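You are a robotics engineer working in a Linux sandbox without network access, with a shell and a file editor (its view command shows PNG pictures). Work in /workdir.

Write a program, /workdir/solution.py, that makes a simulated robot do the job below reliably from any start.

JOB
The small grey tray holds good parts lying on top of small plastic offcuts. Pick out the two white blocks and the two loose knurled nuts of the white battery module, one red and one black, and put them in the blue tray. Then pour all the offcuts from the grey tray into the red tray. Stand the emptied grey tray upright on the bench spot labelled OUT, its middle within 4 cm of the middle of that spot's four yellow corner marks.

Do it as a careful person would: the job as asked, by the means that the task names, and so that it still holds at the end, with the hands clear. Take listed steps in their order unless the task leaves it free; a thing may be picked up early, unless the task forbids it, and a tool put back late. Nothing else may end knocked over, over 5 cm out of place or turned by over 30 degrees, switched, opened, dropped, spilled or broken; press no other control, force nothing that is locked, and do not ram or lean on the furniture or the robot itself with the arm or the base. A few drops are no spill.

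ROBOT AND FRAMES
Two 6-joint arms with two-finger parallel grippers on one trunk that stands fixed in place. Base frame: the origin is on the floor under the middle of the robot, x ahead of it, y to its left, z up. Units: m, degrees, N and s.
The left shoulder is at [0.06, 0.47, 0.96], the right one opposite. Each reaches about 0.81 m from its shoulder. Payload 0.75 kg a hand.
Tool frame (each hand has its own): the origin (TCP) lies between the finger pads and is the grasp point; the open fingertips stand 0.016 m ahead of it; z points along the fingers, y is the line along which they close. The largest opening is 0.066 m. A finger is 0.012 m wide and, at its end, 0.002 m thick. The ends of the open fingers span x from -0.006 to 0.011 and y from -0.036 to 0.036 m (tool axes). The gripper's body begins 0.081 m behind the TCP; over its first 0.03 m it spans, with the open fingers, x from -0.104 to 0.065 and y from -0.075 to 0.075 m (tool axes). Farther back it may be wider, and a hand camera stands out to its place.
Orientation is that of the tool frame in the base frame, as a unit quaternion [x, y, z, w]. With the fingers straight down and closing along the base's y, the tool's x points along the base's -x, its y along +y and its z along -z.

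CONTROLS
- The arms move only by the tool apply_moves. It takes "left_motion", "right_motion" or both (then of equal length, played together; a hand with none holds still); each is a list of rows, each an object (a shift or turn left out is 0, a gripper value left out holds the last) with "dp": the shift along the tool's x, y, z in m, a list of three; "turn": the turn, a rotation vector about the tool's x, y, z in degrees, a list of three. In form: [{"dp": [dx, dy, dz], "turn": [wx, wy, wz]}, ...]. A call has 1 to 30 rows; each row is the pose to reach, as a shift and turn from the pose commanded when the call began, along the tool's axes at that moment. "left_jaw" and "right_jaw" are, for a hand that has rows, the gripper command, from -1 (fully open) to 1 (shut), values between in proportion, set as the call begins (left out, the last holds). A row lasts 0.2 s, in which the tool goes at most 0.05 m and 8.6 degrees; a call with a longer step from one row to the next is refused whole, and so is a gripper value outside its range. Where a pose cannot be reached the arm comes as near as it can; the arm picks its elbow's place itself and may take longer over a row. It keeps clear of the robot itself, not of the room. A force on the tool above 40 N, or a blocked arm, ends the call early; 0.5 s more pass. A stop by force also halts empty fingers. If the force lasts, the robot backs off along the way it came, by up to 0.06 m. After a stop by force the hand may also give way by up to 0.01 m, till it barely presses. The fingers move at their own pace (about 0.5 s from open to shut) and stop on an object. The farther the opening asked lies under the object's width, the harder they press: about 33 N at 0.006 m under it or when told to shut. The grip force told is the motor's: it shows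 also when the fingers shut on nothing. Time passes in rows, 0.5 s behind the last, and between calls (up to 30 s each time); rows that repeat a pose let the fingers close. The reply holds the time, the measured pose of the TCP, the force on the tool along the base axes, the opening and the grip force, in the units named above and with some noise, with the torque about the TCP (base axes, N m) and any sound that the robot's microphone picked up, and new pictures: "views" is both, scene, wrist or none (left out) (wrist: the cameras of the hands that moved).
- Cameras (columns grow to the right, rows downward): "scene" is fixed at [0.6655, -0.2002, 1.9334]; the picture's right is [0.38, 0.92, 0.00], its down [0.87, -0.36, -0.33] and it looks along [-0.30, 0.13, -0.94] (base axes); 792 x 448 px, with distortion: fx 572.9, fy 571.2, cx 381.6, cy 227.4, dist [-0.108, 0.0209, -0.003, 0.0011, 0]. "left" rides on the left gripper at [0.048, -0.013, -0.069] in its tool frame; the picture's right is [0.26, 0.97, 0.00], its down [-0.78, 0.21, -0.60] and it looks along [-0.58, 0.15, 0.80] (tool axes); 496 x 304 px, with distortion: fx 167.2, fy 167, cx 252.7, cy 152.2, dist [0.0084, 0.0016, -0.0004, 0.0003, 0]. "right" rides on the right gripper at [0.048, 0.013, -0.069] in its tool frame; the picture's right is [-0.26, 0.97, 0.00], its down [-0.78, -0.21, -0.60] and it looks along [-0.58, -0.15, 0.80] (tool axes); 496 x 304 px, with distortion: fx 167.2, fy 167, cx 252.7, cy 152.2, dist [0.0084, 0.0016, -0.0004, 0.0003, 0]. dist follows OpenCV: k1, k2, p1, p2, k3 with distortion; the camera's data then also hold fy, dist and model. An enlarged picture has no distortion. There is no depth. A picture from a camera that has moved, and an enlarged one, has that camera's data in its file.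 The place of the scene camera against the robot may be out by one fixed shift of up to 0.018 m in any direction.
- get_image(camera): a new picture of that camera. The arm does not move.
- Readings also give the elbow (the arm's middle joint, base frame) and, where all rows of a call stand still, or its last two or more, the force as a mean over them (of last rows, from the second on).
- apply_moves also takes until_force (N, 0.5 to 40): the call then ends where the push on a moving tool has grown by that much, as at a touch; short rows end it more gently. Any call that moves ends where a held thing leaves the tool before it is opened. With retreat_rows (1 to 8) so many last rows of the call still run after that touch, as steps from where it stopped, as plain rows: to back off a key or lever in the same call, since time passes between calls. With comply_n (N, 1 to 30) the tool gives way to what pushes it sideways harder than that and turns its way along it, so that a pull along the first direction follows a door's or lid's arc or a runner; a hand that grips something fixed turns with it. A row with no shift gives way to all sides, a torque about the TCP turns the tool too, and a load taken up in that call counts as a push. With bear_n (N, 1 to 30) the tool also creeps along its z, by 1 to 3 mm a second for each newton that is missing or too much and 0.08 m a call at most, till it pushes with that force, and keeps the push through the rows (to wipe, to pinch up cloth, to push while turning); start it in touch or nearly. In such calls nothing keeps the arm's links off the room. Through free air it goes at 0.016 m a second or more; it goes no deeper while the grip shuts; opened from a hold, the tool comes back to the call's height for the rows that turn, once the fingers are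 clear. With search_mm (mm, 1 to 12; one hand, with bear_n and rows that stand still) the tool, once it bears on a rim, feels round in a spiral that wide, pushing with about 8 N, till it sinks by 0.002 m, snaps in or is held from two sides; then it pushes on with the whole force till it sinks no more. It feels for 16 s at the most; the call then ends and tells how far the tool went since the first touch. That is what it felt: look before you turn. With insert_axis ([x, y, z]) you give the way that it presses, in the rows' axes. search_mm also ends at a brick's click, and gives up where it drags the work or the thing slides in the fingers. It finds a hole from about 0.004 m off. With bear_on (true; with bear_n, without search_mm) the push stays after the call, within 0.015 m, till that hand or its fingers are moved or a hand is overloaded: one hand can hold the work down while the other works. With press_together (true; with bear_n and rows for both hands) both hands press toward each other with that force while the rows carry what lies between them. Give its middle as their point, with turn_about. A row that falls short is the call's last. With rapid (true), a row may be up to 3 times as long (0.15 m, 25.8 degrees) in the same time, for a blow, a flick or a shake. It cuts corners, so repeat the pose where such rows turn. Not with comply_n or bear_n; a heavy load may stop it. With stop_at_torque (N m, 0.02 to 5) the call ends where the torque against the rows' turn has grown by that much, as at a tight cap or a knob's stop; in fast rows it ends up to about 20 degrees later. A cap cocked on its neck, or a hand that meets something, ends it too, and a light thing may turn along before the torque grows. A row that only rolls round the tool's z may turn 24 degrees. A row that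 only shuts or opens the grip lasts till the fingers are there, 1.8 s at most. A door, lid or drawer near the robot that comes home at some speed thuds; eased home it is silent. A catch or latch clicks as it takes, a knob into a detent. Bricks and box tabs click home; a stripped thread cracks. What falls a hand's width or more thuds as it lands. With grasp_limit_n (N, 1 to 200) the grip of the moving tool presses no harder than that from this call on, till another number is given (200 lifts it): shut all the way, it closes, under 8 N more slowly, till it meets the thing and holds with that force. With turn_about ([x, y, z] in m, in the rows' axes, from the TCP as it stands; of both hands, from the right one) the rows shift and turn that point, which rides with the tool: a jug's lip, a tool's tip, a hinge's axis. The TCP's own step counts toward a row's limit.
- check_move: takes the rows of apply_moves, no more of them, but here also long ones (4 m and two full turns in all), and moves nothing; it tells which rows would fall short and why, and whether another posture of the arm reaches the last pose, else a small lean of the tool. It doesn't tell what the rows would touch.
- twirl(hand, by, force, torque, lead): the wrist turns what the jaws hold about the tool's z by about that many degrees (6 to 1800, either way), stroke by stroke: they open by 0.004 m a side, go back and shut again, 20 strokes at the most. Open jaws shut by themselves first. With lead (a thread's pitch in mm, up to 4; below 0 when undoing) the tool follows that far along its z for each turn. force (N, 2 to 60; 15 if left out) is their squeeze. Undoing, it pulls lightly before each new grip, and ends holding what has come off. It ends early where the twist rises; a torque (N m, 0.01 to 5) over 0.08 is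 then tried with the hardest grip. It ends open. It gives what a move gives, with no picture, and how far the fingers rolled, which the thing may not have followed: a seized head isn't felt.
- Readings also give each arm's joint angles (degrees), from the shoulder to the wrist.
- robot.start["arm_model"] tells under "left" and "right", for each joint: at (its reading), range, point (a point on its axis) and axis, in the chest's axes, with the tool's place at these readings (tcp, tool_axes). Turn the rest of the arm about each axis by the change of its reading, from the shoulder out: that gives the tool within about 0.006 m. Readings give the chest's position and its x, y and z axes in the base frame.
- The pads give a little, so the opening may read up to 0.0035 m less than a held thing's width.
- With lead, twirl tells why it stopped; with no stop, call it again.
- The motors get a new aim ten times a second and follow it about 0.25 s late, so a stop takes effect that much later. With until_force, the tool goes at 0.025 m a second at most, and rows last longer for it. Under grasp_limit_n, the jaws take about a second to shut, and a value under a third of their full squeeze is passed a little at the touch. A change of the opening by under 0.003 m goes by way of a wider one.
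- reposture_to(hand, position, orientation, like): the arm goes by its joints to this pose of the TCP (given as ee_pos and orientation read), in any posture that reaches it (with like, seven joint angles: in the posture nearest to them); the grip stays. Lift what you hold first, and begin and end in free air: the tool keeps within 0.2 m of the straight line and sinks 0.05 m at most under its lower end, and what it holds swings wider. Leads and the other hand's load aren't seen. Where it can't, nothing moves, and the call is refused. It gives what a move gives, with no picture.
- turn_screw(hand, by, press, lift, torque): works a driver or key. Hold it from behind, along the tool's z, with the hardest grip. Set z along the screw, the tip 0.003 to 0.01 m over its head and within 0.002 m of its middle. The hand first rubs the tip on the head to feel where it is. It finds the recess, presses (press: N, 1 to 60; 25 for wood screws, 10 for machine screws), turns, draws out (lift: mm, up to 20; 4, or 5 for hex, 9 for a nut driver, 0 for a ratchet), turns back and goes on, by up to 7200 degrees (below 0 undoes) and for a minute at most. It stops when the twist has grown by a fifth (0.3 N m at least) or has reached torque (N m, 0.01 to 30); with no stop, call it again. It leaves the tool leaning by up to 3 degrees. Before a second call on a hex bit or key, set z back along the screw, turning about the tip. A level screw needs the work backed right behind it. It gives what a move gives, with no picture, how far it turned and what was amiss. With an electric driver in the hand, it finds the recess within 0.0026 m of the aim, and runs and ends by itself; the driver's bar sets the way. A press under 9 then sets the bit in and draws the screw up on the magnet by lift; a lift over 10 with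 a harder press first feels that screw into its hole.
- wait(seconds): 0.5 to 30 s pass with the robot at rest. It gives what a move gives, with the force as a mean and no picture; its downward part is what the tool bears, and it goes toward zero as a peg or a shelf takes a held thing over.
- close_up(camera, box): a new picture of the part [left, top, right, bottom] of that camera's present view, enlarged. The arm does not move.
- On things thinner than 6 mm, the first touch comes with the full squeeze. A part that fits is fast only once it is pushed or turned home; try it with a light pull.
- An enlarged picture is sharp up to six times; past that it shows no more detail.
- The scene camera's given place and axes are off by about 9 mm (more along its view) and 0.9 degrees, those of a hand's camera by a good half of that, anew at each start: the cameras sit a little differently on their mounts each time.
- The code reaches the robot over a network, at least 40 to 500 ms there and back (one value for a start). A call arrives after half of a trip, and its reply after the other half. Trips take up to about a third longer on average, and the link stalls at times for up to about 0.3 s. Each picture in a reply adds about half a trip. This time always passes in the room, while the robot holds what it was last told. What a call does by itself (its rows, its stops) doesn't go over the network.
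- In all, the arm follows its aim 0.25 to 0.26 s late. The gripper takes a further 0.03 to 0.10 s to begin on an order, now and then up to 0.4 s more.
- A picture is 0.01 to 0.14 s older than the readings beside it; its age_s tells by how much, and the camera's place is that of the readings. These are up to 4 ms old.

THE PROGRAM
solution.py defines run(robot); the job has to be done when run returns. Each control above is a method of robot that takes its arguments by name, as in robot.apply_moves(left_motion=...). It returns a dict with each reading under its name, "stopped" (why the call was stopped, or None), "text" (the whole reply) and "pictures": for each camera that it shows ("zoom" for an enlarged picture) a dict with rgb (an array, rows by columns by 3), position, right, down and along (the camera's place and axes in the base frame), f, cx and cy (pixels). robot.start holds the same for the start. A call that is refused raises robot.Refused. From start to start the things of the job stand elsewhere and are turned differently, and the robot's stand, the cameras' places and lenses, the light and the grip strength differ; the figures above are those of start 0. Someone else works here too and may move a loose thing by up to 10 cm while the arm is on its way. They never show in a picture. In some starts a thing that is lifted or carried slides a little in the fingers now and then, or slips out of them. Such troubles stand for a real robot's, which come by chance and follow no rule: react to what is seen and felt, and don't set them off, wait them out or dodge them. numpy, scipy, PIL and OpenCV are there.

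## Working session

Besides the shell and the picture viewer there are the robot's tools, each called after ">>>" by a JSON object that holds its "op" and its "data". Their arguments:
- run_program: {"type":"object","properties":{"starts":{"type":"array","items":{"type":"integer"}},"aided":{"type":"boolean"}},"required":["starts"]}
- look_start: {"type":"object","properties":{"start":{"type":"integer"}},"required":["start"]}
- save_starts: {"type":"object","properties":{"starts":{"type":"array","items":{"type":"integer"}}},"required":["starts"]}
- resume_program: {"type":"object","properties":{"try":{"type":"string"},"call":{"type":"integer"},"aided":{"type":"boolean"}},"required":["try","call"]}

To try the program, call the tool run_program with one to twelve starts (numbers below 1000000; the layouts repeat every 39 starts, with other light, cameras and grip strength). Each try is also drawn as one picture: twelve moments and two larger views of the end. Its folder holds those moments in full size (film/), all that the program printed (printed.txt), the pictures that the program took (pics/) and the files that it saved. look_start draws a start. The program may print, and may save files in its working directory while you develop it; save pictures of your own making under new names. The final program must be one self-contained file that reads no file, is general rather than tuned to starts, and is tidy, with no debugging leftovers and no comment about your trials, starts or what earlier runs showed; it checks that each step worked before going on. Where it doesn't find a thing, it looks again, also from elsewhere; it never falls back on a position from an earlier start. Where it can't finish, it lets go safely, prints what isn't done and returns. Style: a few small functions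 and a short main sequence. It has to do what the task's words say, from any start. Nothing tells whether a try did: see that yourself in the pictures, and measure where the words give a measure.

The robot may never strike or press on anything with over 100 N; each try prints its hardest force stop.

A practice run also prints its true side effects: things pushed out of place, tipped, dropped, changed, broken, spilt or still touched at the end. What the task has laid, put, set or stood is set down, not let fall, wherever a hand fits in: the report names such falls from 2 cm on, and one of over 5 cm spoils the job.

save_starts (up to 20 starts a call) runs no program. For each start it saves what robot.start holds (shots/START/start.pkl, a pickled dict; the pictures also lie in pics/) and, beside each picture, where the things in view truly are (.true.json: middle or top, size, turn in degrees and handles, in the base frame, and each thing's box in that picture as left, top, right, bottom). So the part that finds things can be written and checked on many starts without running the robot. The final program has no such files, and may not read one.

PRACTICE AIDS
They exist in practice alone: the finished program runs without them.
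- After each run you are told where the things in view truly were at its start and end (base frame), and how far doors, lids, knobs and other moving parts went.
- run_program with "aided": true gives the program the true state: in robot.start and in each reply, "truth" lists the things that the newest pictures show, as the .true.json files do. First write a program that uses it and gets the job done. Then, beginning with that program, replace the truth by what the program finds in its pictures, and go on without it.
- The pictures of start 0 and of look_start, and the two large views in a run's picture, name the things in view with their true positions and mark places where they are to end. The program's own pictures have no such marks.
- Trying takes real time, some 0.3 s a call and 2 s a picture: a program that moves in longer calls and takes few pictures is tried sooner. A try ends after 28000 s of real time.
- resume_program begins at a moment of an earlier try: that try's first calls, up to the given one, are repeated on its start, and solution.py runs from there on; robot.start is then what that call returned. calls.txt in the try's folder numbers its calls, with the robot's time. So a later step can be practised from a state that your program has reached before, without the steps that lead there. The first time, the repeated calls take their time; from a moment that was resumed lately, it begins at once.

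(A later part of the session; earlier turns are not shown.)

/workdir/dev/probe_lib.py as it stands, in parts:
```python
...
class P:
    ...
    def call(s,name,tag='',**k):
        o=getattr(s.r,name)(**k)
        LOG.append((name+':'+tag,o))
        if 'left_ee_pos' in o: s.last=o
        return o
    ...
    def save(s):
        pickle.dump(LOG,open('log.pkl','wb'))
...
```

>>> {"op": "run_program", "data": {"starts": [0], "aided": true}}

```text
start 0: the program ran to its end; ended at 38 s after 25 calls; force stops 0; side effects: none; picture: runs/003_start0/film.png
truly, at the start (base frame, m): spacer block middle [0.47, 0.116, 0.9], turned 90.0 degrees; busbar tray top [0.444, -0.067, 0.884], turned 48.0 degrees; spacer block middle [0.47, 0.185, 0.898], turned 89.0 degrees; knurled terminal nut middle [0.486, 0.148, 0.894], turned 89.0 degrees; knurled terminal nut middle [0.454, 0.149, 0.894], turned 92.0 degrees; scrap tray middle [0.47, 0.15, 0.9], turned 90.0 degrees; reject tray middle [0.446, 0.347, 0.9], turned -175.0 degrees; plastic offcut middle [0.485, 0.125, 0.887], turned 90.0 degrees; plastic offcut middle [0.485, 0.17, 0.887], turned 110.0 degrees; plastic offcut middle [0.455, 0.125, 0.887], turned 130.0 degrees; plastic offcut middle [0.455, 0.17, 0.887], turned 150.0 degrees; outfeed spot top [0.69, 0.18, 0.88], turned 90.0 degrees; busbar tray middle [0.444, -0.067, 0.89], turned 48.0 degrees
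truly, at the end (base frame, m): spacer block middle [0.47, 0.116, 0.9], turned 90.0 degrees; busbar tray top [0.444, -0.067, 0.884], turned 48.0 degrees; spacer block middle [0.47, 0.185, 0.898], turned 89.0 degrees; knurled terminal nut middle [0.486, 0.148, 0.894], turned 89.0 degrees; knurled terminal nut middle [0.454, 0.149, 0.894], turned 92.0 degrees; scrap tray middle [0.47, 0.15, 0.9], turned 90.0 degrees; reject tray middle [0.446, 0.347, 0.9], turned -175.0 degrees; plastic offcut middle [0.485, 0.125, 0.887], turned 90.0 degrees; plastic offcut middle [0.485, 0.17, 0.887], turned 110.0 degrees; plastic offcut middle [0.455, 0.125, 0.887], turned 130.0 degrees; plastic offcut middle [0.455, 0.17, 0.887], turned 150.0 degrees; outfeed spot top [0.69, 0.18, 0.88], turned 90.0 degrees; sponge middle [0.65, -0.325, 0.896]; busbar tray middle [0.444, -0.067, 0.89], turned 48.0 degrees; battery module middle [0.706, -0.038, 0.913], turned -101.0 degrees; knurled terminal nut middle [0.654, 0.45, 0.946], turned -87.0 degrees
truly, parts that move: test button slides from 0 (shut) to 3 (open) mm: -0 at the start, -0 to -0 on the way, -0 at the end
 'yaw': 89.0, 'tilt': 18, 'foot_top_z': [0.883, 0.905]}, {'name': 'knurled terminal nut', 'centre': [0.454, 0.149, 0.894], 'size': [0.023, 0.023, 0.014], 'yaw': 92.0, 'tilt': 16, 'foot_top_z': [0.883, 0.905]}, {'name': 'scrap tray', 'centre': [0.47, 0.15, 0.9], 'size': [0.12, 0.075, 0.04], 'yaw': 90.0, 'tilt': 0, 'foot_top_z': [0.88, 0.92]}, {'name': 'reject tray', 'centre': [0.446, 0.347, 0.9], 'size': [0.28, 0.17, 0.04], 'yaw': -175.0, 'tilt': 0, 'foot_top_z': [0.88, 0.92]}, {'name': 'plastic offcut', 'centre': [0.485, 0.125, 0.887], 'size': [0.022, 0.014, 0.006], 'yaw': 90.0, 'tilt': 0, 'foot_top_z': [0.884, 0.89]}, {'name':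 'plastic offcut', 'centre': [0.485, 0.17, 0.887], 'size': [0.022, 0.014, 0.006], 'yaw': 110.0, 'tilt': 0, 'foot_top_z': [0.884, 0.89]}, {'name': 'plastic offcut', 'centre': [0.455, 0.125, 0.887], 'size': [0.022, 0.014, 0.006], 'yaw': 130.0, 'tilt': 0, 'foot_top_z': [0.884, 0.89]}, {'name': 'plastic offcut', 'centre': [0.455, 0.17, 0.887], 'size': [0.022, 0.014, 0.006], 'yaw': 150.0, 'tilt': 0, 'foot_top_z': [0.884, 0.89]}, {'name': 'outfeed spot', 'top': [0.69, 0.18, 0.88], 'size': [0.22, 0.12], 'yaw': 90.0}, {'name': 'sponge', 'centre': [0.65, -0.325, 0.896], 'corners': [[0.601, -0.347, 0.883], [0.689, -0.362, 0.883], [0.699, -0.303, 0.897], [0.611, -0.288, 0.909]], 'top_z': 0.912}, {'name': 'busbar tray', 'centre': [0.444, -0.067, 0.89], 'size': [0.22, 0.15, 0.02], 'yaw': 48.0, 'tilt': 0, 'foot_top_z': [0.88, 0.9]}, {'name': 'battery module', 'centre': [0.706, -0.038, 0.913], 'size': [0.2, 0.074, 0.066], 'yaw': -101.0, 'tilt': 0, 'foot_top_z': [0.88, 0.946]}, {'name': 'hex key', 'centre': [0.78, -0.31, 0.882], 'size': [0.095, 0.036, 0.005], 'yaw': 110.0, 'tilt': 0, 'foot_top_z': [0.88, 0.885], 'handles': [[0.797, -0.314, 0.882]]}], 'pictures': {}}
clock: 37.9
left_ee_pos: [0.3549, 0.3463, 1.1408]
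left_orientation: [0.0, 1.0, 0.006, -0.015]
left_ft_force: [14.6, -6.6, 10.9]
left_ft_torque: [0.01, 0.32, 0.0]
left_width: 0.04
left_grip_force: 0.0
left_joint angles: [22.8, -4.4, 0.0, 79.6, 0.0, 106.7, 22.7]
left_elbow: [0.094, 0.456, 1.264]
right_ee_pos: [0.5516, -0.2015, 1.1499]
right_orientation: [0.367, 0.637, 0.585, 0.341]
right_ft_force: [4.8, 1.7, 1.1]
right_ft_torque: [0.09, -0.35, 0.09]
right_width: 0.0659
right_grip_force: 0.0
right_joint angles: [27.9, 3.0, 0.0, 104.5, -9.0, -12.9, 98.3]
right_elbow: [0.1262, -0.435, 1.256]
chest position: [0.0, 0.0001, 0.9602]
chest axes: [[1.0, 0.0, 0.0], [0.0, 1.0, 0.0], [0.0, 0.0, 1.0]]
```

```bash
cd /workdir/runs/003_start0; ls . pics; cut -c1-420 printed.txt | head -48; cat calls.txt | cut -c1-150 | head -30
```

```text
.:
calls.txt
film
film.png
log.pkl
pics
printed.txt
solution.py

pics:
000_left.json
000_left.png
000_right.json
000_right.png
000_scene.json
000_scene.png
001_zoom.json
001_zoom.png
004_left.json
004_left.png
006_zoom.json
006_zoom.png
009_left.json
009_left.png
010_zoom.json
010_zoom.png
014_left.json
014_left.png
015_zoom.json
015_zoom.png
018_left.json
018_left.png
019_zoom.json
019_zoom.png
025_zoom.json
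025_zoom.png
029_zoom.json
029_zoom.png
4.40 times; it has an f, cx and cy of its own
{'position': array([ 0.6655, -0.2002,  1.9334]), 'right': array([0.384 , 0.9233, 0.    ]), 'down': array([ 0.8721, -0.3627, -0.3287]), 'along': array([-0.3035,  0.1262, -0.9445]), 'f': 2520.0, 'cx': -188.0, 'cy': 125.6, 'age_s': 0.094, 'rgb': (447, 792, 3)} dict_keys(['stopped', 'text', '4.40 times; it has an f, cx and cy of its own', 'truth', 'pictures'])
z1.05 t 3.0 err mm [-1.5 -0.9  0.8] deg [ 0.1  0.2 -0.1] F [-24.2, 18.4, -13.7] q [38.1, 39.4, 0.0, 31.9, 0.1, 109.0, 38.0] None
z1.05 b t 4.4 err mm [-0.1  0.6  0.8] deg [-0.1  0.3 -0.1] F [-18.4, 13.3, -7.7] q [37.8, 39.4, 0.0, 31.8, 0.3, 109.0, 37.8] None
z1.05 c t 5.6 err mm [ 2.7 -0.3 -5.2] deg [0.1 0.  0.1] F [12.5, -10.1, 9.1] q [37.8, 39.6, 0.0, 32.7, 0.0, 107.8, 37.8] None
{'position': array([0.4257, 0.1379, 1.115 ]), 'right': array([-2.575e-01,  9.662e-01,  8.000e-04]), 'down': array([0.7757, 0.2062, 0.5966]), 'along': array([ 0.5763,  0.1543, -0.8026]), 'f': 301.0, 'cx': 244.0, 'cy': 219.0, 'age_s': 0.104, 'rgb': (305, 496, 3)}
z1.00 t 7.8 err mm [  0.3  -1.6 -11.8] deg [ 1.1  1.3 -0.1] F [25.8, -19.1, 7.0] q [38.1, 37.0, 0.0, 48.5, -0.1, 96.2, 37.9] None
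z1.00 b t 9.1 err mm [-0.2 -0.7 -0.4] deg [-0.2 -0.1  0.1] F [23.3, -19.2, 7.2] q [38.0, 35.0, 0.0, 49.7, 0.1, 95.2, 38.1] None
z1.00 c t 10.4 err mm [-1.1  0.3 -0.4] deg [0.  0.1 0.1] F [2.5, -2.6, -3.9] q [38.0, 35.0, 0.0, 49.7, 0.1, 95.4, 38.1] None
{'position': array([0.4217, 0.1384, 1.0703]), 'right': array([-2.583e-01,  9.660e-01, -8.000e-04]), 'down': array([0.7754, 0.2079, 0.5964]), 'along': array([ 0.5763,  0.1534, -0.8028]), 'f': 301.0, 'cx': 244.0, 'cy': 219.0, 'age_s': 0.113, 'rgb': (305, 496, 3)}
z0.96 t 12.5 err mm [ 3.4 -0.6  5. ] deg [-0.3 -0.6  0.1] F [18.4, -15.1, 4.5] q [37.9, 35.1, 0.0, 56.2, -0.1, 88.1, 37.9] None
z0.96 b t 13.8 err mm [ 1.1  1.2 -2.6] deg [0.2 0.  0.1] F [17.9, -13.7, 2.6] q [37.9, 35.0, 0.0, 57.7, -0.1, 87.5, 37.9] None
z0.96 c t 15.1 err mm [-0.3  1.1 -3.2] deg [ 0.2  0.3 -0.1] F [20.1, -15.4, 2.1] q [37.9, 35.0, 0.0, 57.9, 0.1, 87.5, 37.7] None
{'position': array([0.4228, 0.1394, 1.0274]), 'right': array([-0.2547,  0.967 ,  0.0028]), 'down': array([0.7787, 0.2035, 0.5934]), 'along': array([ 0.5732,  0.1533, -0.8049]), 'f': 301.0, 'cx': 244.0, 'cy': 219.0, 'age_s': 0.115, 'rgb': (305, 496, 3)}
turn t 19.3 err mm [-2.1  1.   0.5] deg [-0.2 -0.   0.7] F [23.3, -16.3, 3.2] q [38.0, 34.2, 0.0, 58.5, 0.0, 87.2, -51.3] None
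turn t 21.0 err mm [-1.5  0.7  4.4] deg [-0.2 -0.2 -0.6] F [-7.7, 5.8, -6.9] q [38.0, 34.2, 0.0, 57.9, 0.0, 87.7, -52.7] None
clock: 21.0
left_ee_pos: [0.4685, 0.1507, 0.9644]
left_orientation: [0.711, 0.703, 0.0, 0.003]
left_ft_force: [-7.7, 5.8, -6.9]
left_mean force: [-7.73, 6.21, -7.45]
left_ft_torque: [-0.25, -0.23, 0.04]
left_width: 0.04
left_grip_force: 0.1
left_joint angles: [38.0, 34.2, 0.0, 57.9, 0.0, 87.7, -52.7]
left_elbow: [0.232, 0.3361, 1.1749]
right_ee_pos: [0.3001, -0.4701, 1.1579]
right_orientation: [0.002, 1.0, 0.001, -0.003]
right_ft_force: [0.3, -0.3, 0.5]
right_mean force: [0.08, 0.82, 0.11]
right_ft_torque: [-0.04, -0.01, -0.03]
right_width: 0.0659
right_grip_force: 0.1
right_joint angles: [-0.1, -19.3, 0.0, 90.8, 0.1, 108.9, 0.1]
right_elbow: [0.0169, -0.47, 1.2628]
left joints allow a turn about the tool's z of: [120.0, -220.0]
chest position: [0.0, 0.0001, 0.9602]
chest axes: [[1.0, 0.0, 0.0], [0.0, 1.0, 0.0], [0.0, 0.0, 1.0]]
back t 25.2 err mm [0.5 1.1 0.5] deg [-0.6 -0.2 -0.7] F [9.1, -6.3, 2.9] q [30.0, -2.2, 0.0, 75.1, 0.4, 106.7, 29.4] None
side t 29.2 err mm [-0.1 -0.6 -6.7] deg [-1.   0.7 -0.3] F [-13.3, -6.8, -2.8] q [28.4, 3.0, 0.0, 104.8, -6.5, -11.6, 5.6] None
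side t 30.5 err mm [ 0.1  2.1 -0.5] deg [0.  0.2 0.1] F [-12.6, -6.1, -4.9] q [28.4, 3.0, 0.0, 104.2, -8.6, -12.2, 8.3] None
side t 34.5 err mm [1.2 0.5 2. ] deg [ 0.4 -0.4  0.5] F [3.8, 3.4, 4.0] q [27.9, 3.0, 0.0, 104.2, -11.9, -12.9, 101.5] None
side t 35.8 err mm [ 1.8 -1.5  0.4] deg [-0.1 -0.4 -0.2] F [8.2, 2.9, 2.8] q [27.9, 3.0, 0.0, 104.4, -9.0, -12.9, 98.3] None
{'stopped': None, 'text': 'left hand would fall short: row 1 (row 1: joint 5 at its end (1 is at the shoulder); short by 0.359 m and 0.0 degrees; no clear posture reaches the last pose from here)', 'left hand would fall short': 'row 1 (row 1: joint 5 at its end (1 is at the shoulder); short by 0.359 m and 0.0 degrees; no clear posture reaches the last pose from here)', 'truth': [{'name': 'spacer block', 'centre': [0.
clock: 37.9
left_ee_pos: [0.3549, 0.3463, 1.1408]
left_orientation: [0.0, 1.0, 0.006, -0.015]
left_ft_force: [14.6, -6.6, 10.9]
1 0.2 s close_up
2 3.0 s apply_moves
3 4.4 s apply_moves
4 5.6 s apply_moves
5 6.2 s close_up
6 7.8 s apply_moves
7 9.1 s apply_moves
8 10.4 s apply_moves
9 10.9 s close_up
10 12.5 s apply_moves
11 13.8 s apply_moves
12 15.1 s apply_moves
13 15.7 s close_up
14 19.3 s apply_moves
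15 21.0 s apply_moves
16 21.5 s close_up
17 25.2 s apply_moves
18 29.2 s apply_moves
19 30.5 s apply_moves
20 30.9 s close_up
21 34.5 s apply_moves
22 35.8 s apply_moves
23 36.2 s close_up
24 36.7 s check_move
25 37.9 s reposture_to
```

```bash
cd /workdir; cat > dev/mont.py <<'EOF'
import sys
from PIL import Image
def mont(files,out,cols=2,scale=1.0):
    ims=[Image.open(f).convert('RGB') if isinstance(f,str) else Image.fromarray(f) for f in files]
    ims=[i.resize((int(i.width*scale),int(i.height*scale)),Image.BICUBIC) for i in ims]
    w=max(i.width for i in ims);h=max(i.height for i in ims)
    W=Image.new('RGB',(w*cols,h*((len(ims)+cols-1)//cols)))
    for j,i in enumerate(ims): W.paste(i,((j%cols)*w,(j//cols)*h))
    W.save(out)
if __name__=='__main__':
    mont(sys.argv[4:],sys.argv[1],int(sys.argv[2]),float(sys.argv[3]))
EOF
cd runs/003_start0/pics; python3 ../../../dev/mont.py ../../../dev/a.png 2 1 001_zoom.png 025_zoom.png 029_zoom.png;  python3 ../../../dev/mont.py ../../../dev/b.png 2 1.4 009_left.png 010_zoom.png 014_left.png 015_zoom.png 018_left.png 019_zoom.png
```

```text
(no output)
```

View /workdir/dev/a.png

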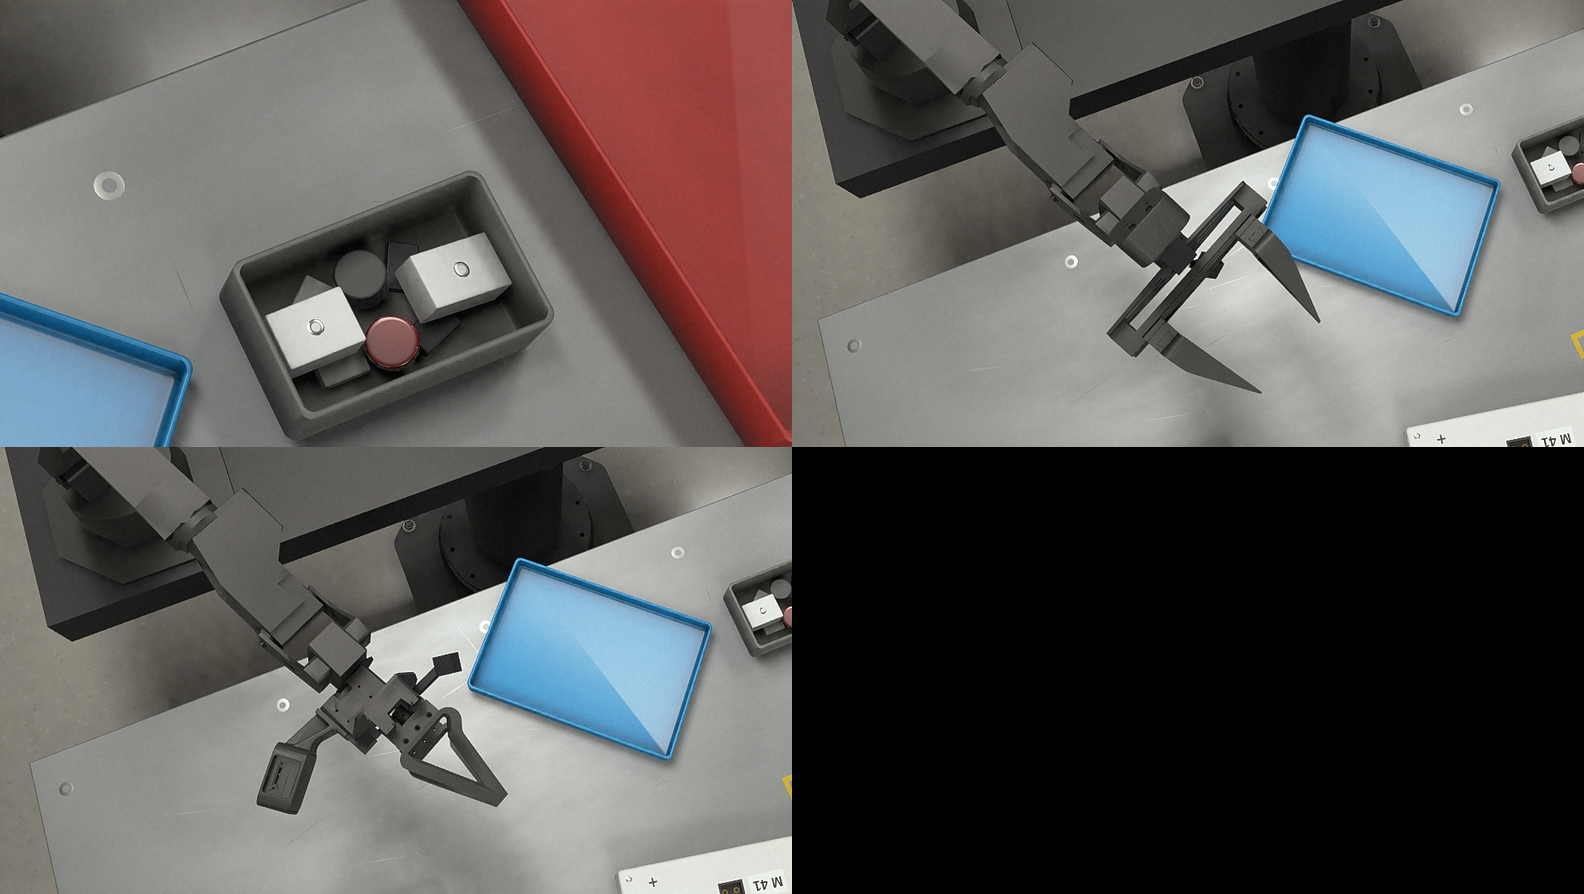

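View /workdir/dev/b.png

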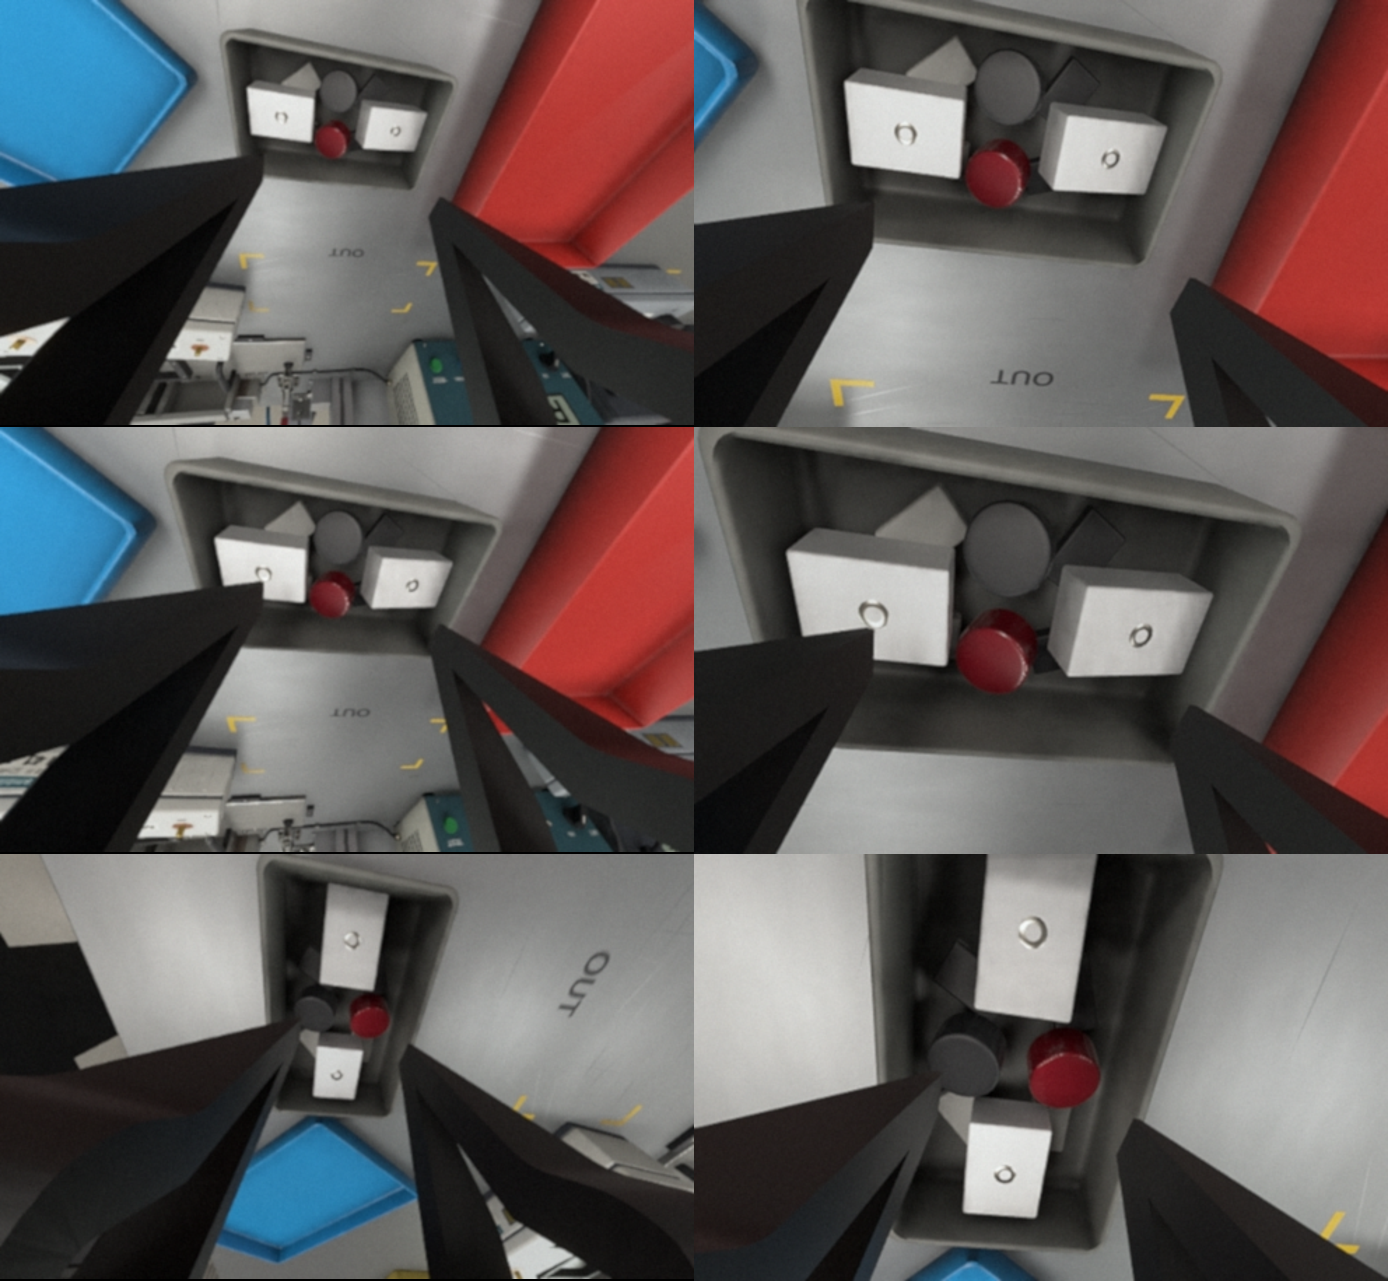

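```bash
cd /workdir; cat > dev/t1.py <<'EOF'
import pickle, numpy as np, cv2
from scipy.spatial.transform import Rotation as Rot
L=pickle.load(open('runs/003_start0/log.pkl','rb'))
last=None; outs=[]
for n,o in L:
    if 'right_ee_pos' in o: last=o
    if n.startswith('close_up:side'):
        pic=o['pictures']['zoom']; p=np.array(last['right_ee_pos']); R=Rot.from_quat(last['right_orientation']).as_matrix()
        s=0.0004
        zz,aa=np.meshgrid(np.arange(-0.26,0.04,s),np.arange(-0.13,0.13,s))
        if n.endswith('90'): X=p+zz[...,None]*R[:,2]+aa[...,None]*R[:,0]+0.036*R[:,1]*np.sign(R[2,1])*0
        else: X=p+zz[...,None]*R[:,2]+aa[...,None]*R[:,1]
        d=X-pic['position']; z=d@pic['along']
        u=pic['cx']+pic['f']*(d@pic['right'])/z; v=pic['cy']+pic['f']*(d@pic['down'])/z
        im=cv2.remap(pic['rgb'],u.astype('f4'),v.astype('f4'),cv2.INTER_CUBIC)
        im=(255*(im/255.)**0.7).astype('u1')
        for k in range(0,im.shape[1],50): im[::2,k]=(255,255,0)
        for k in range(25,im.shape[0],50): im[k,::2]=(255,255,0)
        outs.append(im)
cv2.imwrite('dev/a.png',np.hstack(outs)[...,::-1])
EOF
python3 dev/t1.py
```

```text
(no output)
```

View /workdir/dev/a.png

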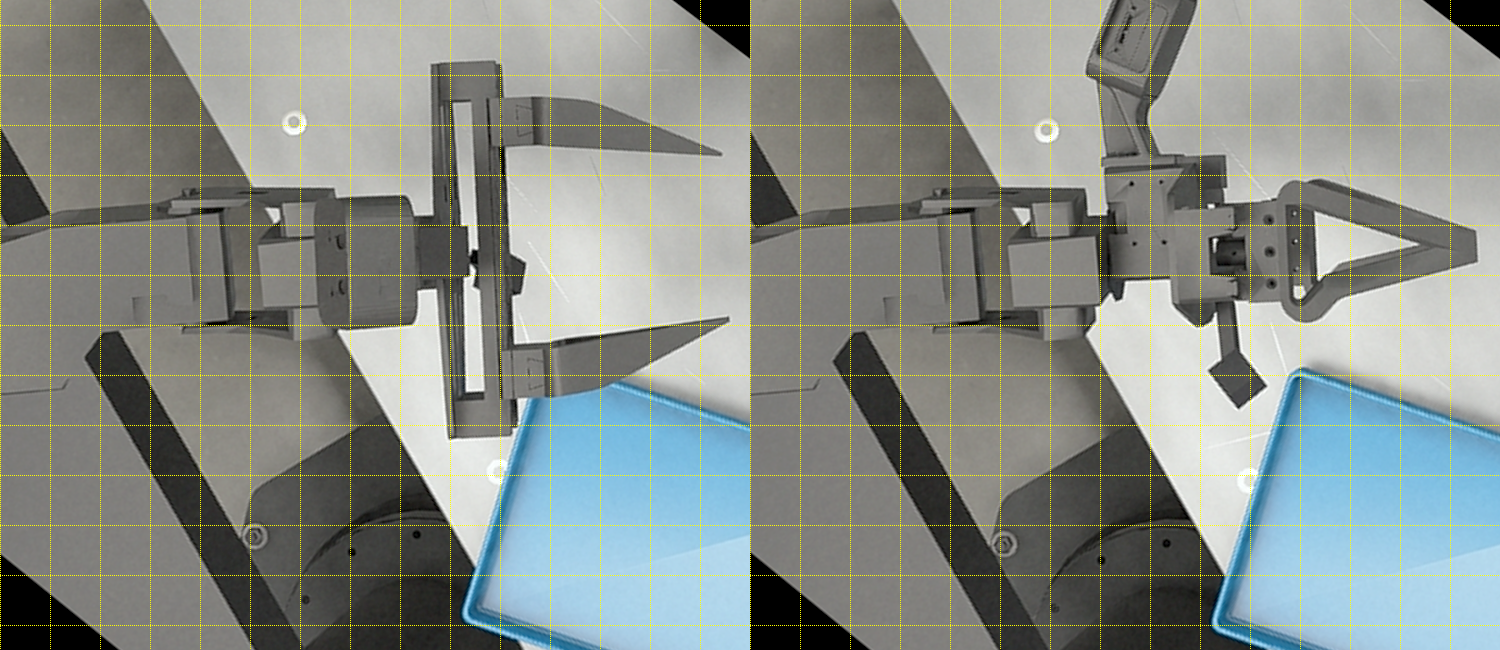

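```bash
cd /workdir; cat dev/probe_lib.py > solution.py; cat >> solution.py <<'EOF'
def run(robot):
    s=P(robot); h='left'
    def show(tag,o):
        print('%-8s t%5.1f'%(tag,o['clock']),np.round((np.array(o[h+'_ee_pos'])-[0.47,0.15,0.97])*1000,1),'F',o[h+'_ft_force'],'q',o[h+'_joint angles'])
    o=s.call('reposture_to',hand='left',position=[0.47,0.15,0.97],orientation=[0,1,0,0]); show('repo',o)
    for i in range(5): show('wait',s.call('wait',seconds=0.5))
    for i in range(3): show('still',s.call('apply_moves',left_motion=[{}]))
    for d,n in (([0,0,0.002],6),([0,0,-0.002],6),([-0.002,0,0],4),([0.002,0,0],4),([0,0.002,0],3),([0,-0.002,0],3)):
        for i in range(n): show(str([int(x*1000) for x in d]),s.call('apply_moves',left_motion=[{'dp':d}]))
    for i in range(2):
        show('up30',s.call('apply_moves',left_motion=[{'dp':[0,0,-0.015]},{'dp':[0,0,-0.03]}]))
        show('wait',s.call('wait',seconds=1))
        show('dn30',s.call('apply_moves',left_motion=[{'dp':[0,0,0.015]},{'dp':[0,0,0.03]}]))
        show('wait',s.call('wait',seconds=1))
    show('up30slow',s.call('apply_moves',left_motion=[{'dp':[0,0,-0.003*i]} for i in range(1,11)]))
    show('dn30slow',s.call('apply_moves',left_motion=[{'dp':[0,0,0.003*i]} for i in range(1,11)]))
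    show('wait',s.call('wait',seconds=5))
    o=s.call('reposture_to',hand='left',position=[0.47,0.15,0.97],orientation=[0,1,0,0]); show('repo',o)
EOF
```

```text
(no output)
```

>>> {"op": "run_program", "data": {"starts": [0]}}

```text
start 0: the program ran to its end; ended at 66 s after 47 calls; force stops 0; side effects: none; picture: runs/004_start0/film.png
truly, at the start (base frame, m): spacer block middle [0.47, 0.116, 0.9], turned 90.0 degrees; busbar tray top [0.444, -0.067, 0.884], turned 48.0 degrees; spacer block middle [0.47, 0.185, 0.898], turned 89.0 degrees; knurled terminal nut middle [0.486, 0.148, 0.894], turned 89.0 degrees; knurled terminal nut middle [0.454, 0.149, 0.894], turned 92.0 degrees; scrap tray middle [0.47, 0.15, 0.9], turned 90.0 degrees; reject tray middle [0.446, 0.347, 0.9], turned -175.0 degrees; plastic offcut middle [0.485, 0.125, 0.887], turned 90.0 degrees; plastic offcut middle [0.485, 0.17, 0.887], turned 110.0 degrees; plastic offcut middle [0.455, 0.125, 0.887], turned 130.0 degrees; plastic offcut middle [0.455, 0.17, 0.887], turned 150.0 degrees; outfeed spot top [0.69, 0.18, 0.88], turned 90.0 degrees; busbar tray middle [0.444, -0.067, 0.89], turned 48.0 degrees
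truly, at the end (base frame, m): spacer block middle [0.47, 0.116, 0.9], turned 90.0 degrees; busbar tray top [0.444, -0.067, 0.884], turned 48.0 degrees; spacer block middle [0.47, 0.185, 0.898], turned 89.0 degrees; knurled terminal nut middle [0.486, 0.148, 0.894], turned 89.0 degrees; knurled terminal nut middle [0.454, 0.149, 0.894], turned 92.0 degrees; scrap tray middle [0.47, 0.15, 0.9], turned 90.0 degrees; reject tray middle [0.446, 0.347, 0.9], turned -175.0 degrees; plastic offcut middle [0.485, 0.125, 0.887], turned 90.0 degrees; plastic offcut middle [0.485, 0.17, 0.887], turned 110.0 degrees; outfeed spot top [0.69, 0.18, 0.88], turned 90.0 degrees; busbar tray middle [0.444, -0.067, 0.89], turned 48.0 degrees; battery module middle [0.706, -0.038, 0.913], turned -101.0 degrees; knurled terminal nut middle [0.654, 0.45, 0.946], turned -87.0 degrees; test button middle [0.826, 0.357, 0.93], slid to -0.0 (shut 0.0, open 0.003); battery module middle [0.65, 0.52, 0.913], turned -87.0 degrees; probe switch middle [0.82, 0.415, 0.93], turned to 0.0 degrees (shut 0.0, open 90.0)
truly, parts that move: test button slides from 0 (shut) to 3 (open) mm: -0 at the start, -0 to -0 on the way, -0 at the end; probe switch turns from 0 (shut) to 90 (open) degrees: 0 at the start, 0 to 0 on the way, 0 at the end
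.1, 89.8, 37.9]
[-2, 0, 0] t 26.8 [ 1.6 -0.2 -7. ] F [-20.9, 15.5, -6.3] q [37.9, 36.2, 0.0, 54.7, 0.1, 90.2, 37.8]
[-2, 0, 0] t 27.9 [ 3.4  0.4 -7.3] F [-21.8, 14.8, -6.6] q [37.7, 36.5, 0.0, 54.2, 0.1, 90.4, 37.7]
[-2, 0, 0] t 29.1 [ 5.6  0.4 -6.9] F [-20.8, 15.2, -6.7] q [37.5, 36.9, 0.0, 53.4, 0.1, 90.7, 37.5]
[2, 0, 0] t 30.1 [ 6.1  0.9 -8. ] F [8.2, -6.7, 5.5] q [37.5, 37.0, 0.0, 53.4, 0.1, 90.7, 37.5]
[2, 0, 0] t 31.2 [  4.9   1.6 -12.1] F [12.2, -9.7, 5.5] q [37.5, 37.1, 0.0, 54.1, 0.1, 90.4, 37.5]
[2, 0, 0] t 32.3 [  3.    1.  -14.5] F [14.5, -12.0, 5.5] q [37.7, 37.1, 0.0, 54.5, 0.1, 90.3, 37.6]
[2, 0, 0] t 33.4 [  0.7   1.8 -21.1] F [19.8, -14.3, 4.2] q [37.7, 37.1, 0.0, 55.8, 0.1, 89.6, 37.6]
[0, 2, 0] t 34.5 [ -0.2   2.3 -24.2] F [22.0, -16.5, 2.6] q [37.8, 37.1, 0.0, 56.4, 0.1, 89.2, 37.6]
[0, 2, 0] t 35.5 [  0.    3.5 -24.7] F [22.1, -17.4, 2.8] q [37.6, 37.0, 0.0, 56.5, 0.1, 89.2, 37.6]
[0, 2, 0] t 36.6 [ -0.8   5.1 -24.8] F [23.0, -17.2, 3.4] q [37.5, 36.7, 0.0, 57.1, 0.1, 89.1, 37.6]
[0, -2, 0] t 37.7 [ -0.9   5.3 -24.7] F [3.4, -1.7, -6.5] q [37.5, 36.7, 0.0, 57.1, 0.1, 89.1, 37.6]
[0, -2, 0] t 38.8 [ -0.8   5.1 -24.1] F [2.3, -1.3, -5.1] q [37.5, 36.6, 0.0, 57.1, 0.1, 89.1, 37.6]
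[0, -2, 0] t 39.9 [ -1.3   2.9 -21.8] F [-6.6, 5.3, -6.9] q [37.8, 36.6, 0.0, 56.8, 0.1, 89.3, 37.7]
up30     t 41.1 [-1.4  1.1 12.3] F [-11.8, 7.7, -6.8] q [37.9, 36.4, 0.0, 50.6, 0.1, 95.1, 37.8]
wait     t 43.1 [-1.1  0.7 13.3] F [-9.5, 8.3, -7.9] q [38.0, 36.4, 0.0, 50.3, 0.1, 95.3, 37.8]
dn30     t 44.3 [ -1.    0.2 -16. ] F [16.2, -12.0, 4.1] q [38.0, 36.6, 0.0, 55.7, 0.1, 89.8, 37.8]
wait     t 46.2 [ -1.2   0.5 -16.9] F [13.8, -11.6, 3.5] q [38.0, 36.5, 0.0, 55.9, 0.1, 89.6, 37.8]
up30     t 47.6 [-1.4  0.8 13.4] F [-10.6, 10.3, -6.8] q [38.0, 36.4, 0.0, 50.4, 0.1, 95.2, 37.8]
wait     t 49.5 [-1.3  0.6 15.8] F [-11.1, 8.3, -6.8] q [38.0, 36.4, 0.0, 50.0, 0.1, 95.5, 37.8]
dn30     t 50.7 [  0.6  -1.  -10.7] F [10.5, -8.2, 5.6] q [38.0, 36.5, 0.0, 54.8, 0.1, 90.2, 37.8]
wait     t 52.6 [  0.4  -1.  -11.6] F [9.5, -7.2, 3.8] q [38.0, 36.5, 0.0, 55.0, 0.1, 90.1, 37.8]
up30slow t 55.5 [-0.6  0.  18. ] F [-17.3, 12.9, -8.5] q [38.0, 36.3, 0.0, 49.6, 0.1, 95.6, 37.8]
dn30slow t 58.4 [ -0.7   0.1 -14.6] F [14.7, -11.4, 5.3] q [38.0, 36.5, 0.0, 55.6, 0.1, 89.8, 37.8]
wait     t 64.4 [ -0.9   0.6 -15.7] F [9.5, -7.3, 3.0] q [37.9, 36.4, 0.0, 55.9, 0.1, 89.7, 37.8]
repo     t 65.5 [ -0.9   0.6 -15.7] F [-0.3, 0.4, -1.9] q [37.9, 36.4, 0.0, 55.9, 0.1, 89.6, 37.8]
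```

```bash
cd /workdir; head -24 runs/004_start0/printed.txt
```

```text
repo     t  1.5 [-4.7  1.1 -6.3] F [-18.6, 14.3, -5.2] q [38.2, 34.9, 0.0, 56.7, -0.1, 89.8, 38.2]
wait     t  3.0 [-3.8  0.7 -6.6] F [-17.9, 12.3, -3.8] q [38.2, 35.1, 0.0, 56.5, -0.1, 89.6, 38.2]
wait     t  4.4 [-3.5  0.6 -6.5] F [-15.1, 11.0, -2.6] q [38.2, 35.1, 0.0, 56.5, -0.1, 89.6, 38.2]
wait     t  5.7 [-2.   0.8 -6.4] F [-19.2, 15.1, -4.9] q [38.0, 35.2, 0.0, 56.2, 0.0, 89.6, 38.0]
wait     t  7.1 [-1.8  0.8 -6.4] F [-4.4, 3.9, 2.8] q [38.0, 35.2, 0.0, 56.2, 0.0, 89.6, 38.0]
wait     t  8.5 [-1.7  0.8 -6.6] F [-4.3, 2.7, 1.1] q [38.0, 35.3, 0.0, 56.2, 0.0, 89.6, 38.0]
still    t  9.6 [-1.7  0.8 -6.7] F [-10.4, 6.9, -1.7] q [38.0, 35.3, 0.0, 56.2, 0.0, 89.6, 38.0]
still    t 10.6 [-1.6  0.8 -6.7] F [-9.3, 6.5, -1.3] q [38.0, 35.3, 0.0, 56.2, 0.0, 89.6, 38.0]
still    t 11.7 [-1.5  0.8 -6.8] F [-8.6, 5.6, -1.8] q [38.0, 35.3, 0.0, 56.1, 0.0, 89.6, 38.0]
[0, 0, 2] t 12.7 [-1.2  0.5 -7.1] F [-5.0, 2.4, 3.1] q [38.0, 35.3, 0.0, 56.1, 0.0, 89.4, 38.0]
[0, 0, 2] t 13.8 [-0.6  0.3 -8.9] F [3.9, -3.4, 5.5] q [38.0, 35.4, 0.0, 56.5, 0.0, 88.9, 38.0]
[0, 0, 2] t 14.9 [ -0.5   0.1 -10.4] F [4.5, -4.2, 5.8] q [38.0, 35.4, 0.0, 56.7, 0.1, 88.6, 38.0]
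[0, 0, 2] t 16.0 [ -0.3  -0.3 -11.2] F [4.6, -3.3, 6.4] q [38.0, 35.4, 0.0, 56.8, 0.1, 88.4, 38.0]
[0, 0, 2] t 17.1 [  0.   -0.4 -13.2] F [3.1, -2.5, 6.5] q [38.0, 35.4, 0.0, 57.1, 0.1, 87.9, 38.0]
[0, 0, 2] t 18.1 [ -0.1  -0.2 -15.3] F [4.8, -4.0, 6.2] q [38.0, 35.5, 0.0, 57.5, 0.1, 87.6, 38.0]
[0, 0, -2] t 19.2 [ -0.3   0.  -15.6] F [-11.0, 8.4, -1.8] q [38.0, 35.5, 0.0, 57.6, 0.1, 87.7, 38.0]
[0, 0, -2] t 20.3 [ -0.6   0.2 -15.7] F [-10.5, 8.3, -1.5] q [38.0, 35.5, 0.0, 57.6, 0.1, 87.8, 38.0]
[0, 0, -2] t 21.4 [ -1.5   0.9 -15.8] F [-13.2, 10.0, -4.3] q [38.0, 35.5, 0.0, 57.5, 0.1, 88.1, 38.0]
[0, 0, -2] t 22.5 [ -2.1   1.3 -14.7] F [-16.1, 12.8, -6.0] q [38.0, 35.5, 0.0, 57.3, 0.1, 88.5, 38.0]
[0, 0, -2] t 23.6 [ -1.6   0.9 -11.5] F [-17.5, 13.0, -5.9] q [38.0, 35.5, 0.0, 56.7, 0.1, 89.0, 38.0]
[0, 0, -2] t 24.7 [ -1.8   1.3 -10.6] F [-17.2, 13.0, -6.1] q [38.0, 35.5, 0.0, 56.5, 0.1, 89.3, 38.0]
[-2, 0, 0] t 25.8 [ 0.3 -0.3 -7. ] F [-20.7, 14.7, -6.5] q [37.9, 35.8, 0.0, 55.3, 0.1, 89.8, 37.9]
[-2, 0, 0] t 26.8 [ 1.6 -0.2 -7. ] F [-20.9, 15.5, -6.3] q [37.9, 36.2, 0.0, 54.7, 0.1, 90.2, 37.8]
[-2, 0, 0] t 27.9 [ 3.4  0.4 -7.3] F [-21.8, 14.8, -6.6] q [37.7, 36.5, 0.0, 54.2, 0.1, 90.4, 37.7]
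```

```bash
cd /workdir; cat > dev/kin.py <<'EOF'
import numpy as np, pickle, time
from scipy.spatial.transform import Rotation as Rot
L1,L2,LH,OFF=0.3059,0.3,0.2,np.radians(11.25)
def SH(h): return np.array([0.06,0.47 if h=='left' else -0.47,0.96])
def Rz(a): c,s=np.cos(a),np.sin(a); return np.array([[c,-s,0],[s,c,0],[0,0,1.]])
def Ry(a): c,s=np.cos(a),np.sin(a); return np.array([[c,0,s],[0,1.,0],[-s,0,c]])
def fk(h,q):
    A=Rz(q[0])@Ry(q[1]+OFF); B=Rz(q[0])@Ry(q[1]+q[2]); C=B@Rz(q[3]); R=C@Ry(q[4])@Rz(q[5])
    e=SH(h)+L1*A[:,2]; w=e+L2*B[:,2]; p=w+LH*R[:,2]
    ax=[np.array([0,0,1.]),A[:,1],A[:,1],B[:,2],C[:,1],R[:,2]]; pt=[SH(h),SH(h),e,w,w,w]
    J=np.array([np.r_[np.cross(a,p-o),a] for a,o in zip(ax,pt)]).T
    return p,R,J
def ik(h,p,R,like):
    w=p-LH*R[:,2]-SH(h); d=np.linalg.norm(w); yaw=np.arctan2(w[1],w[0])
    a=np.arctan2(np.hypot(w[0],w[1]),w[2])-np.arccos(np.clip((L1**2+d*d-L2**2)/(2*L1*d),-1,1))
    b=np.pi-np.arccos(np.clip((L1**2+L2**2-d*d)/(2*L1*L2),-1,1))
    M=(Rz(yaw)@Ry(a+b)).T@R
    e=np.array([np.arctan2(M[1,2],M[0,2]),np.arccos(np.clip(M[2,2],-1,1)),np.arctan2(M[2,1],-M[2,0])])
    c=[like[3:]+(x-like[3:]+np.pi)%(2*np.pi)-np.pi for x in (e,e*[1,-1,1]+[np.pi,0,np.pi])]
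    return np.r_[yaw,a-OFF,b+OFF,min(c,key=lambda x:abs(x-like[3:]).sum())]
def qread(h,o):
    q=np.radians(np.delete(o[h+'_joint angles'],2))
    return q*[-1,1,1,-1,1,-1] if h=='left' else q
def pread(h,o): return np.array(o[h+'_ee_pos']),Rot.from_quat(o[h+'_orientation']).as_matrix()
def tool(head=0,tilt=0,roll=0): return Rz(np.radians(head))@Ry(np.radians(180-tilt))@Rz(np.radians(roll))
def rv(R): return Rot.from_matrix(R).as_rotvec(degrees=True)
def proj(pic,X):
    d=np.array(X)-pic['position']; z=d@pic['along']
    return np.array([pic['cx']+pic['f']*(d@pic['right'])/z, pic['cy']+pic['f']*(d@pic['down'])/z])
EOF
python3 - <<'EOF'
import sys; sys.path.insert(0,'/workdir/dev')
from kin import *
L=pickle.load(open('/workdir/runs/003_start0/log.pkl','rb'))
for n,o in L[::2]:
    if 'left_ee_pos' in o:
        r=[]
        for h in('left','right'):
            p,R,J=fk(h,qread(h,o)); p1,R1=pread(h,o)
            r+=[np.round((p-p1)*1000,1),np.round(rv(R@R1.T),1)]
        print(*r)
EOF
cat dev/kin.py > solution.py; cat >> solution.py <<'EOF'
LOG=[]
def run(robot):
    T=robot.start['truth']
    if isinstance(T,dict): T=T['things']
    S=np.array([t for t in T if t['name']=='scrap tray'][0]['centre']); S[2]=0
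    h='left' if S[1]>0 else 'right'
    st={}
    def rec(tag,o): LOG.append((tag,st.get('cmd'),o)); return o
    rec('start',robot.start)
    sc=robot.start['pictures']['scene']; c=proj(sc,S+[0,0,0.9])
    rec('scene',robot.close_up(camera='scene',box=[int(c[0]-60),int(c[1]-45),int(c[0]+60),int(c[1]+45)]))
    def repo(p,R):
        st['cmd']=(np.array(p),R)
        rec('repo',robot.reposture_to(hand=h,position=list(map(float,p)),orientation=list(Rot.from_matrix(R).as_quat())))
    def go(tag,p,R,zoom=False,**k):
        p0,R0=st['cmd']; dp=R0.T@(p-p0); w=rv(R0.T@R)
        n=int(max(2,np.ceil(np.linalg.norm(dp)/0.03),np.ceil(np.linalg.norm(w)/8)))
        rows=[{'dp':list(dp*i/n),'turn':list(w*i/n)} for i in range(1,n+1)]
        st['cmd']=(np.array(p),R)
        o=rec(tag,robot.apply_moves(**{h+'_motion':rows+rows[-1:]},**k))
        if o['stopped']: print(tag,o['stopped'])
        if zoom: rec(tag+'z',robot.close_up(camera=h,box=[120,0,380,170]))
    V=dict(views='wrist')
    repo(S+[-0.02,0,1.07],tool(0))
    go('a',S+[0,0,1.05],tool(0),**V)
    go('b',S+[0,0,1.0],tool(0),True,**V)
    go('c',S+[0.016,0,0.96],tool(0),True,**V,**{h+'_jaw':-0.1})
    go('d',S+[0,0.035,1.0],tool(-90),**V,**{h+'_jaw':-1})
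    go('e',S+[0,0.035,0.96],tool(-90),True,**V,**{h+'_jaw':-0.1})
    go('f',S+[0,0,1.0],tool(0),**V,**{h+'_jaw':-1})
    go('g',S+[0,-0.035,1.0],tool(90),**V)
    go('h',S+[0,-0.035,0.96],tool(90),True,**V,**{h+'_jaw':-0.1})
    go('i',S+[0,0,1.0],tool(0),**V,**{h+'_jaw':-1})
    go('j',S+[-0.06,-0.058,1.0],tool(0,45),**V)
    go('k',S+[-0.03,-0.058,0.965],tool(0,45),**V)
    go('l',S+[0,-0.15,0.98],tool(-60 if h=='left' else 10,35),views='both')
    go('m',S+[0.16,0.03,0.99],tool(-25 if h=='left' else 25,45),**V)
    go('n',S+[0,0,1.0],tool(0),**V)
    repo(S+[0,0,1.0],tool(0))
    pickle.dump((h,LOG),open('log.pkl','wb'))
EOF
```

```text
[-0.1 -0.6 -0.7] [ 0.1  0.1 -0.1] [-0. -0. -0.] [ 0.   0.1 -0. ]
[ 0.2 -0.  -0.7] [-0.   0.1 -0. ] [0.1 0.  0.1] [-0.   0.1  0. ]
[ 0.3 -0.1 -0.5] [-0.1  0.1 -0.1] [0.1 0.1 0.1] [-0.   0.1  0. ]
[ 0.2  0.2 -0.9] [-0.   0.  -0.1] [ 0.2 -0.3  0.2] [-0.   0.1 -0.1]
[ 0.1 -0.3 -0.4] [-0.  0. -0.] [0.2 0.  0.2] [-0.   0.1  0.1]
[-0.2 -0.6 -0.6] [ 0.1  0.  -0.1] [0.2 0.  0.2] [-0.   0.1  0.1]
[-0.2 -0.3 -0.4] [-0.1  0.  -0.1] [0.2 0.  0.2] [-0.   0.1  0.1]
[ 0.3  0.1 -0. ] [ 0.1 -0.1 -0. ] [0.2 0.  0.2] [-0.   0.1  0.1]
[ 0.2 -0.  -0.6] [ 0.   0.1 -0. ] [ 0.3  0.8 -0.4] [-0.1  0.1  0. ]
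[-0.1 -0.1 -0.2] [-0.   0.1 -0. ] [0.5 0.1 0.2] [ 0.  -0.1  0.1]
```

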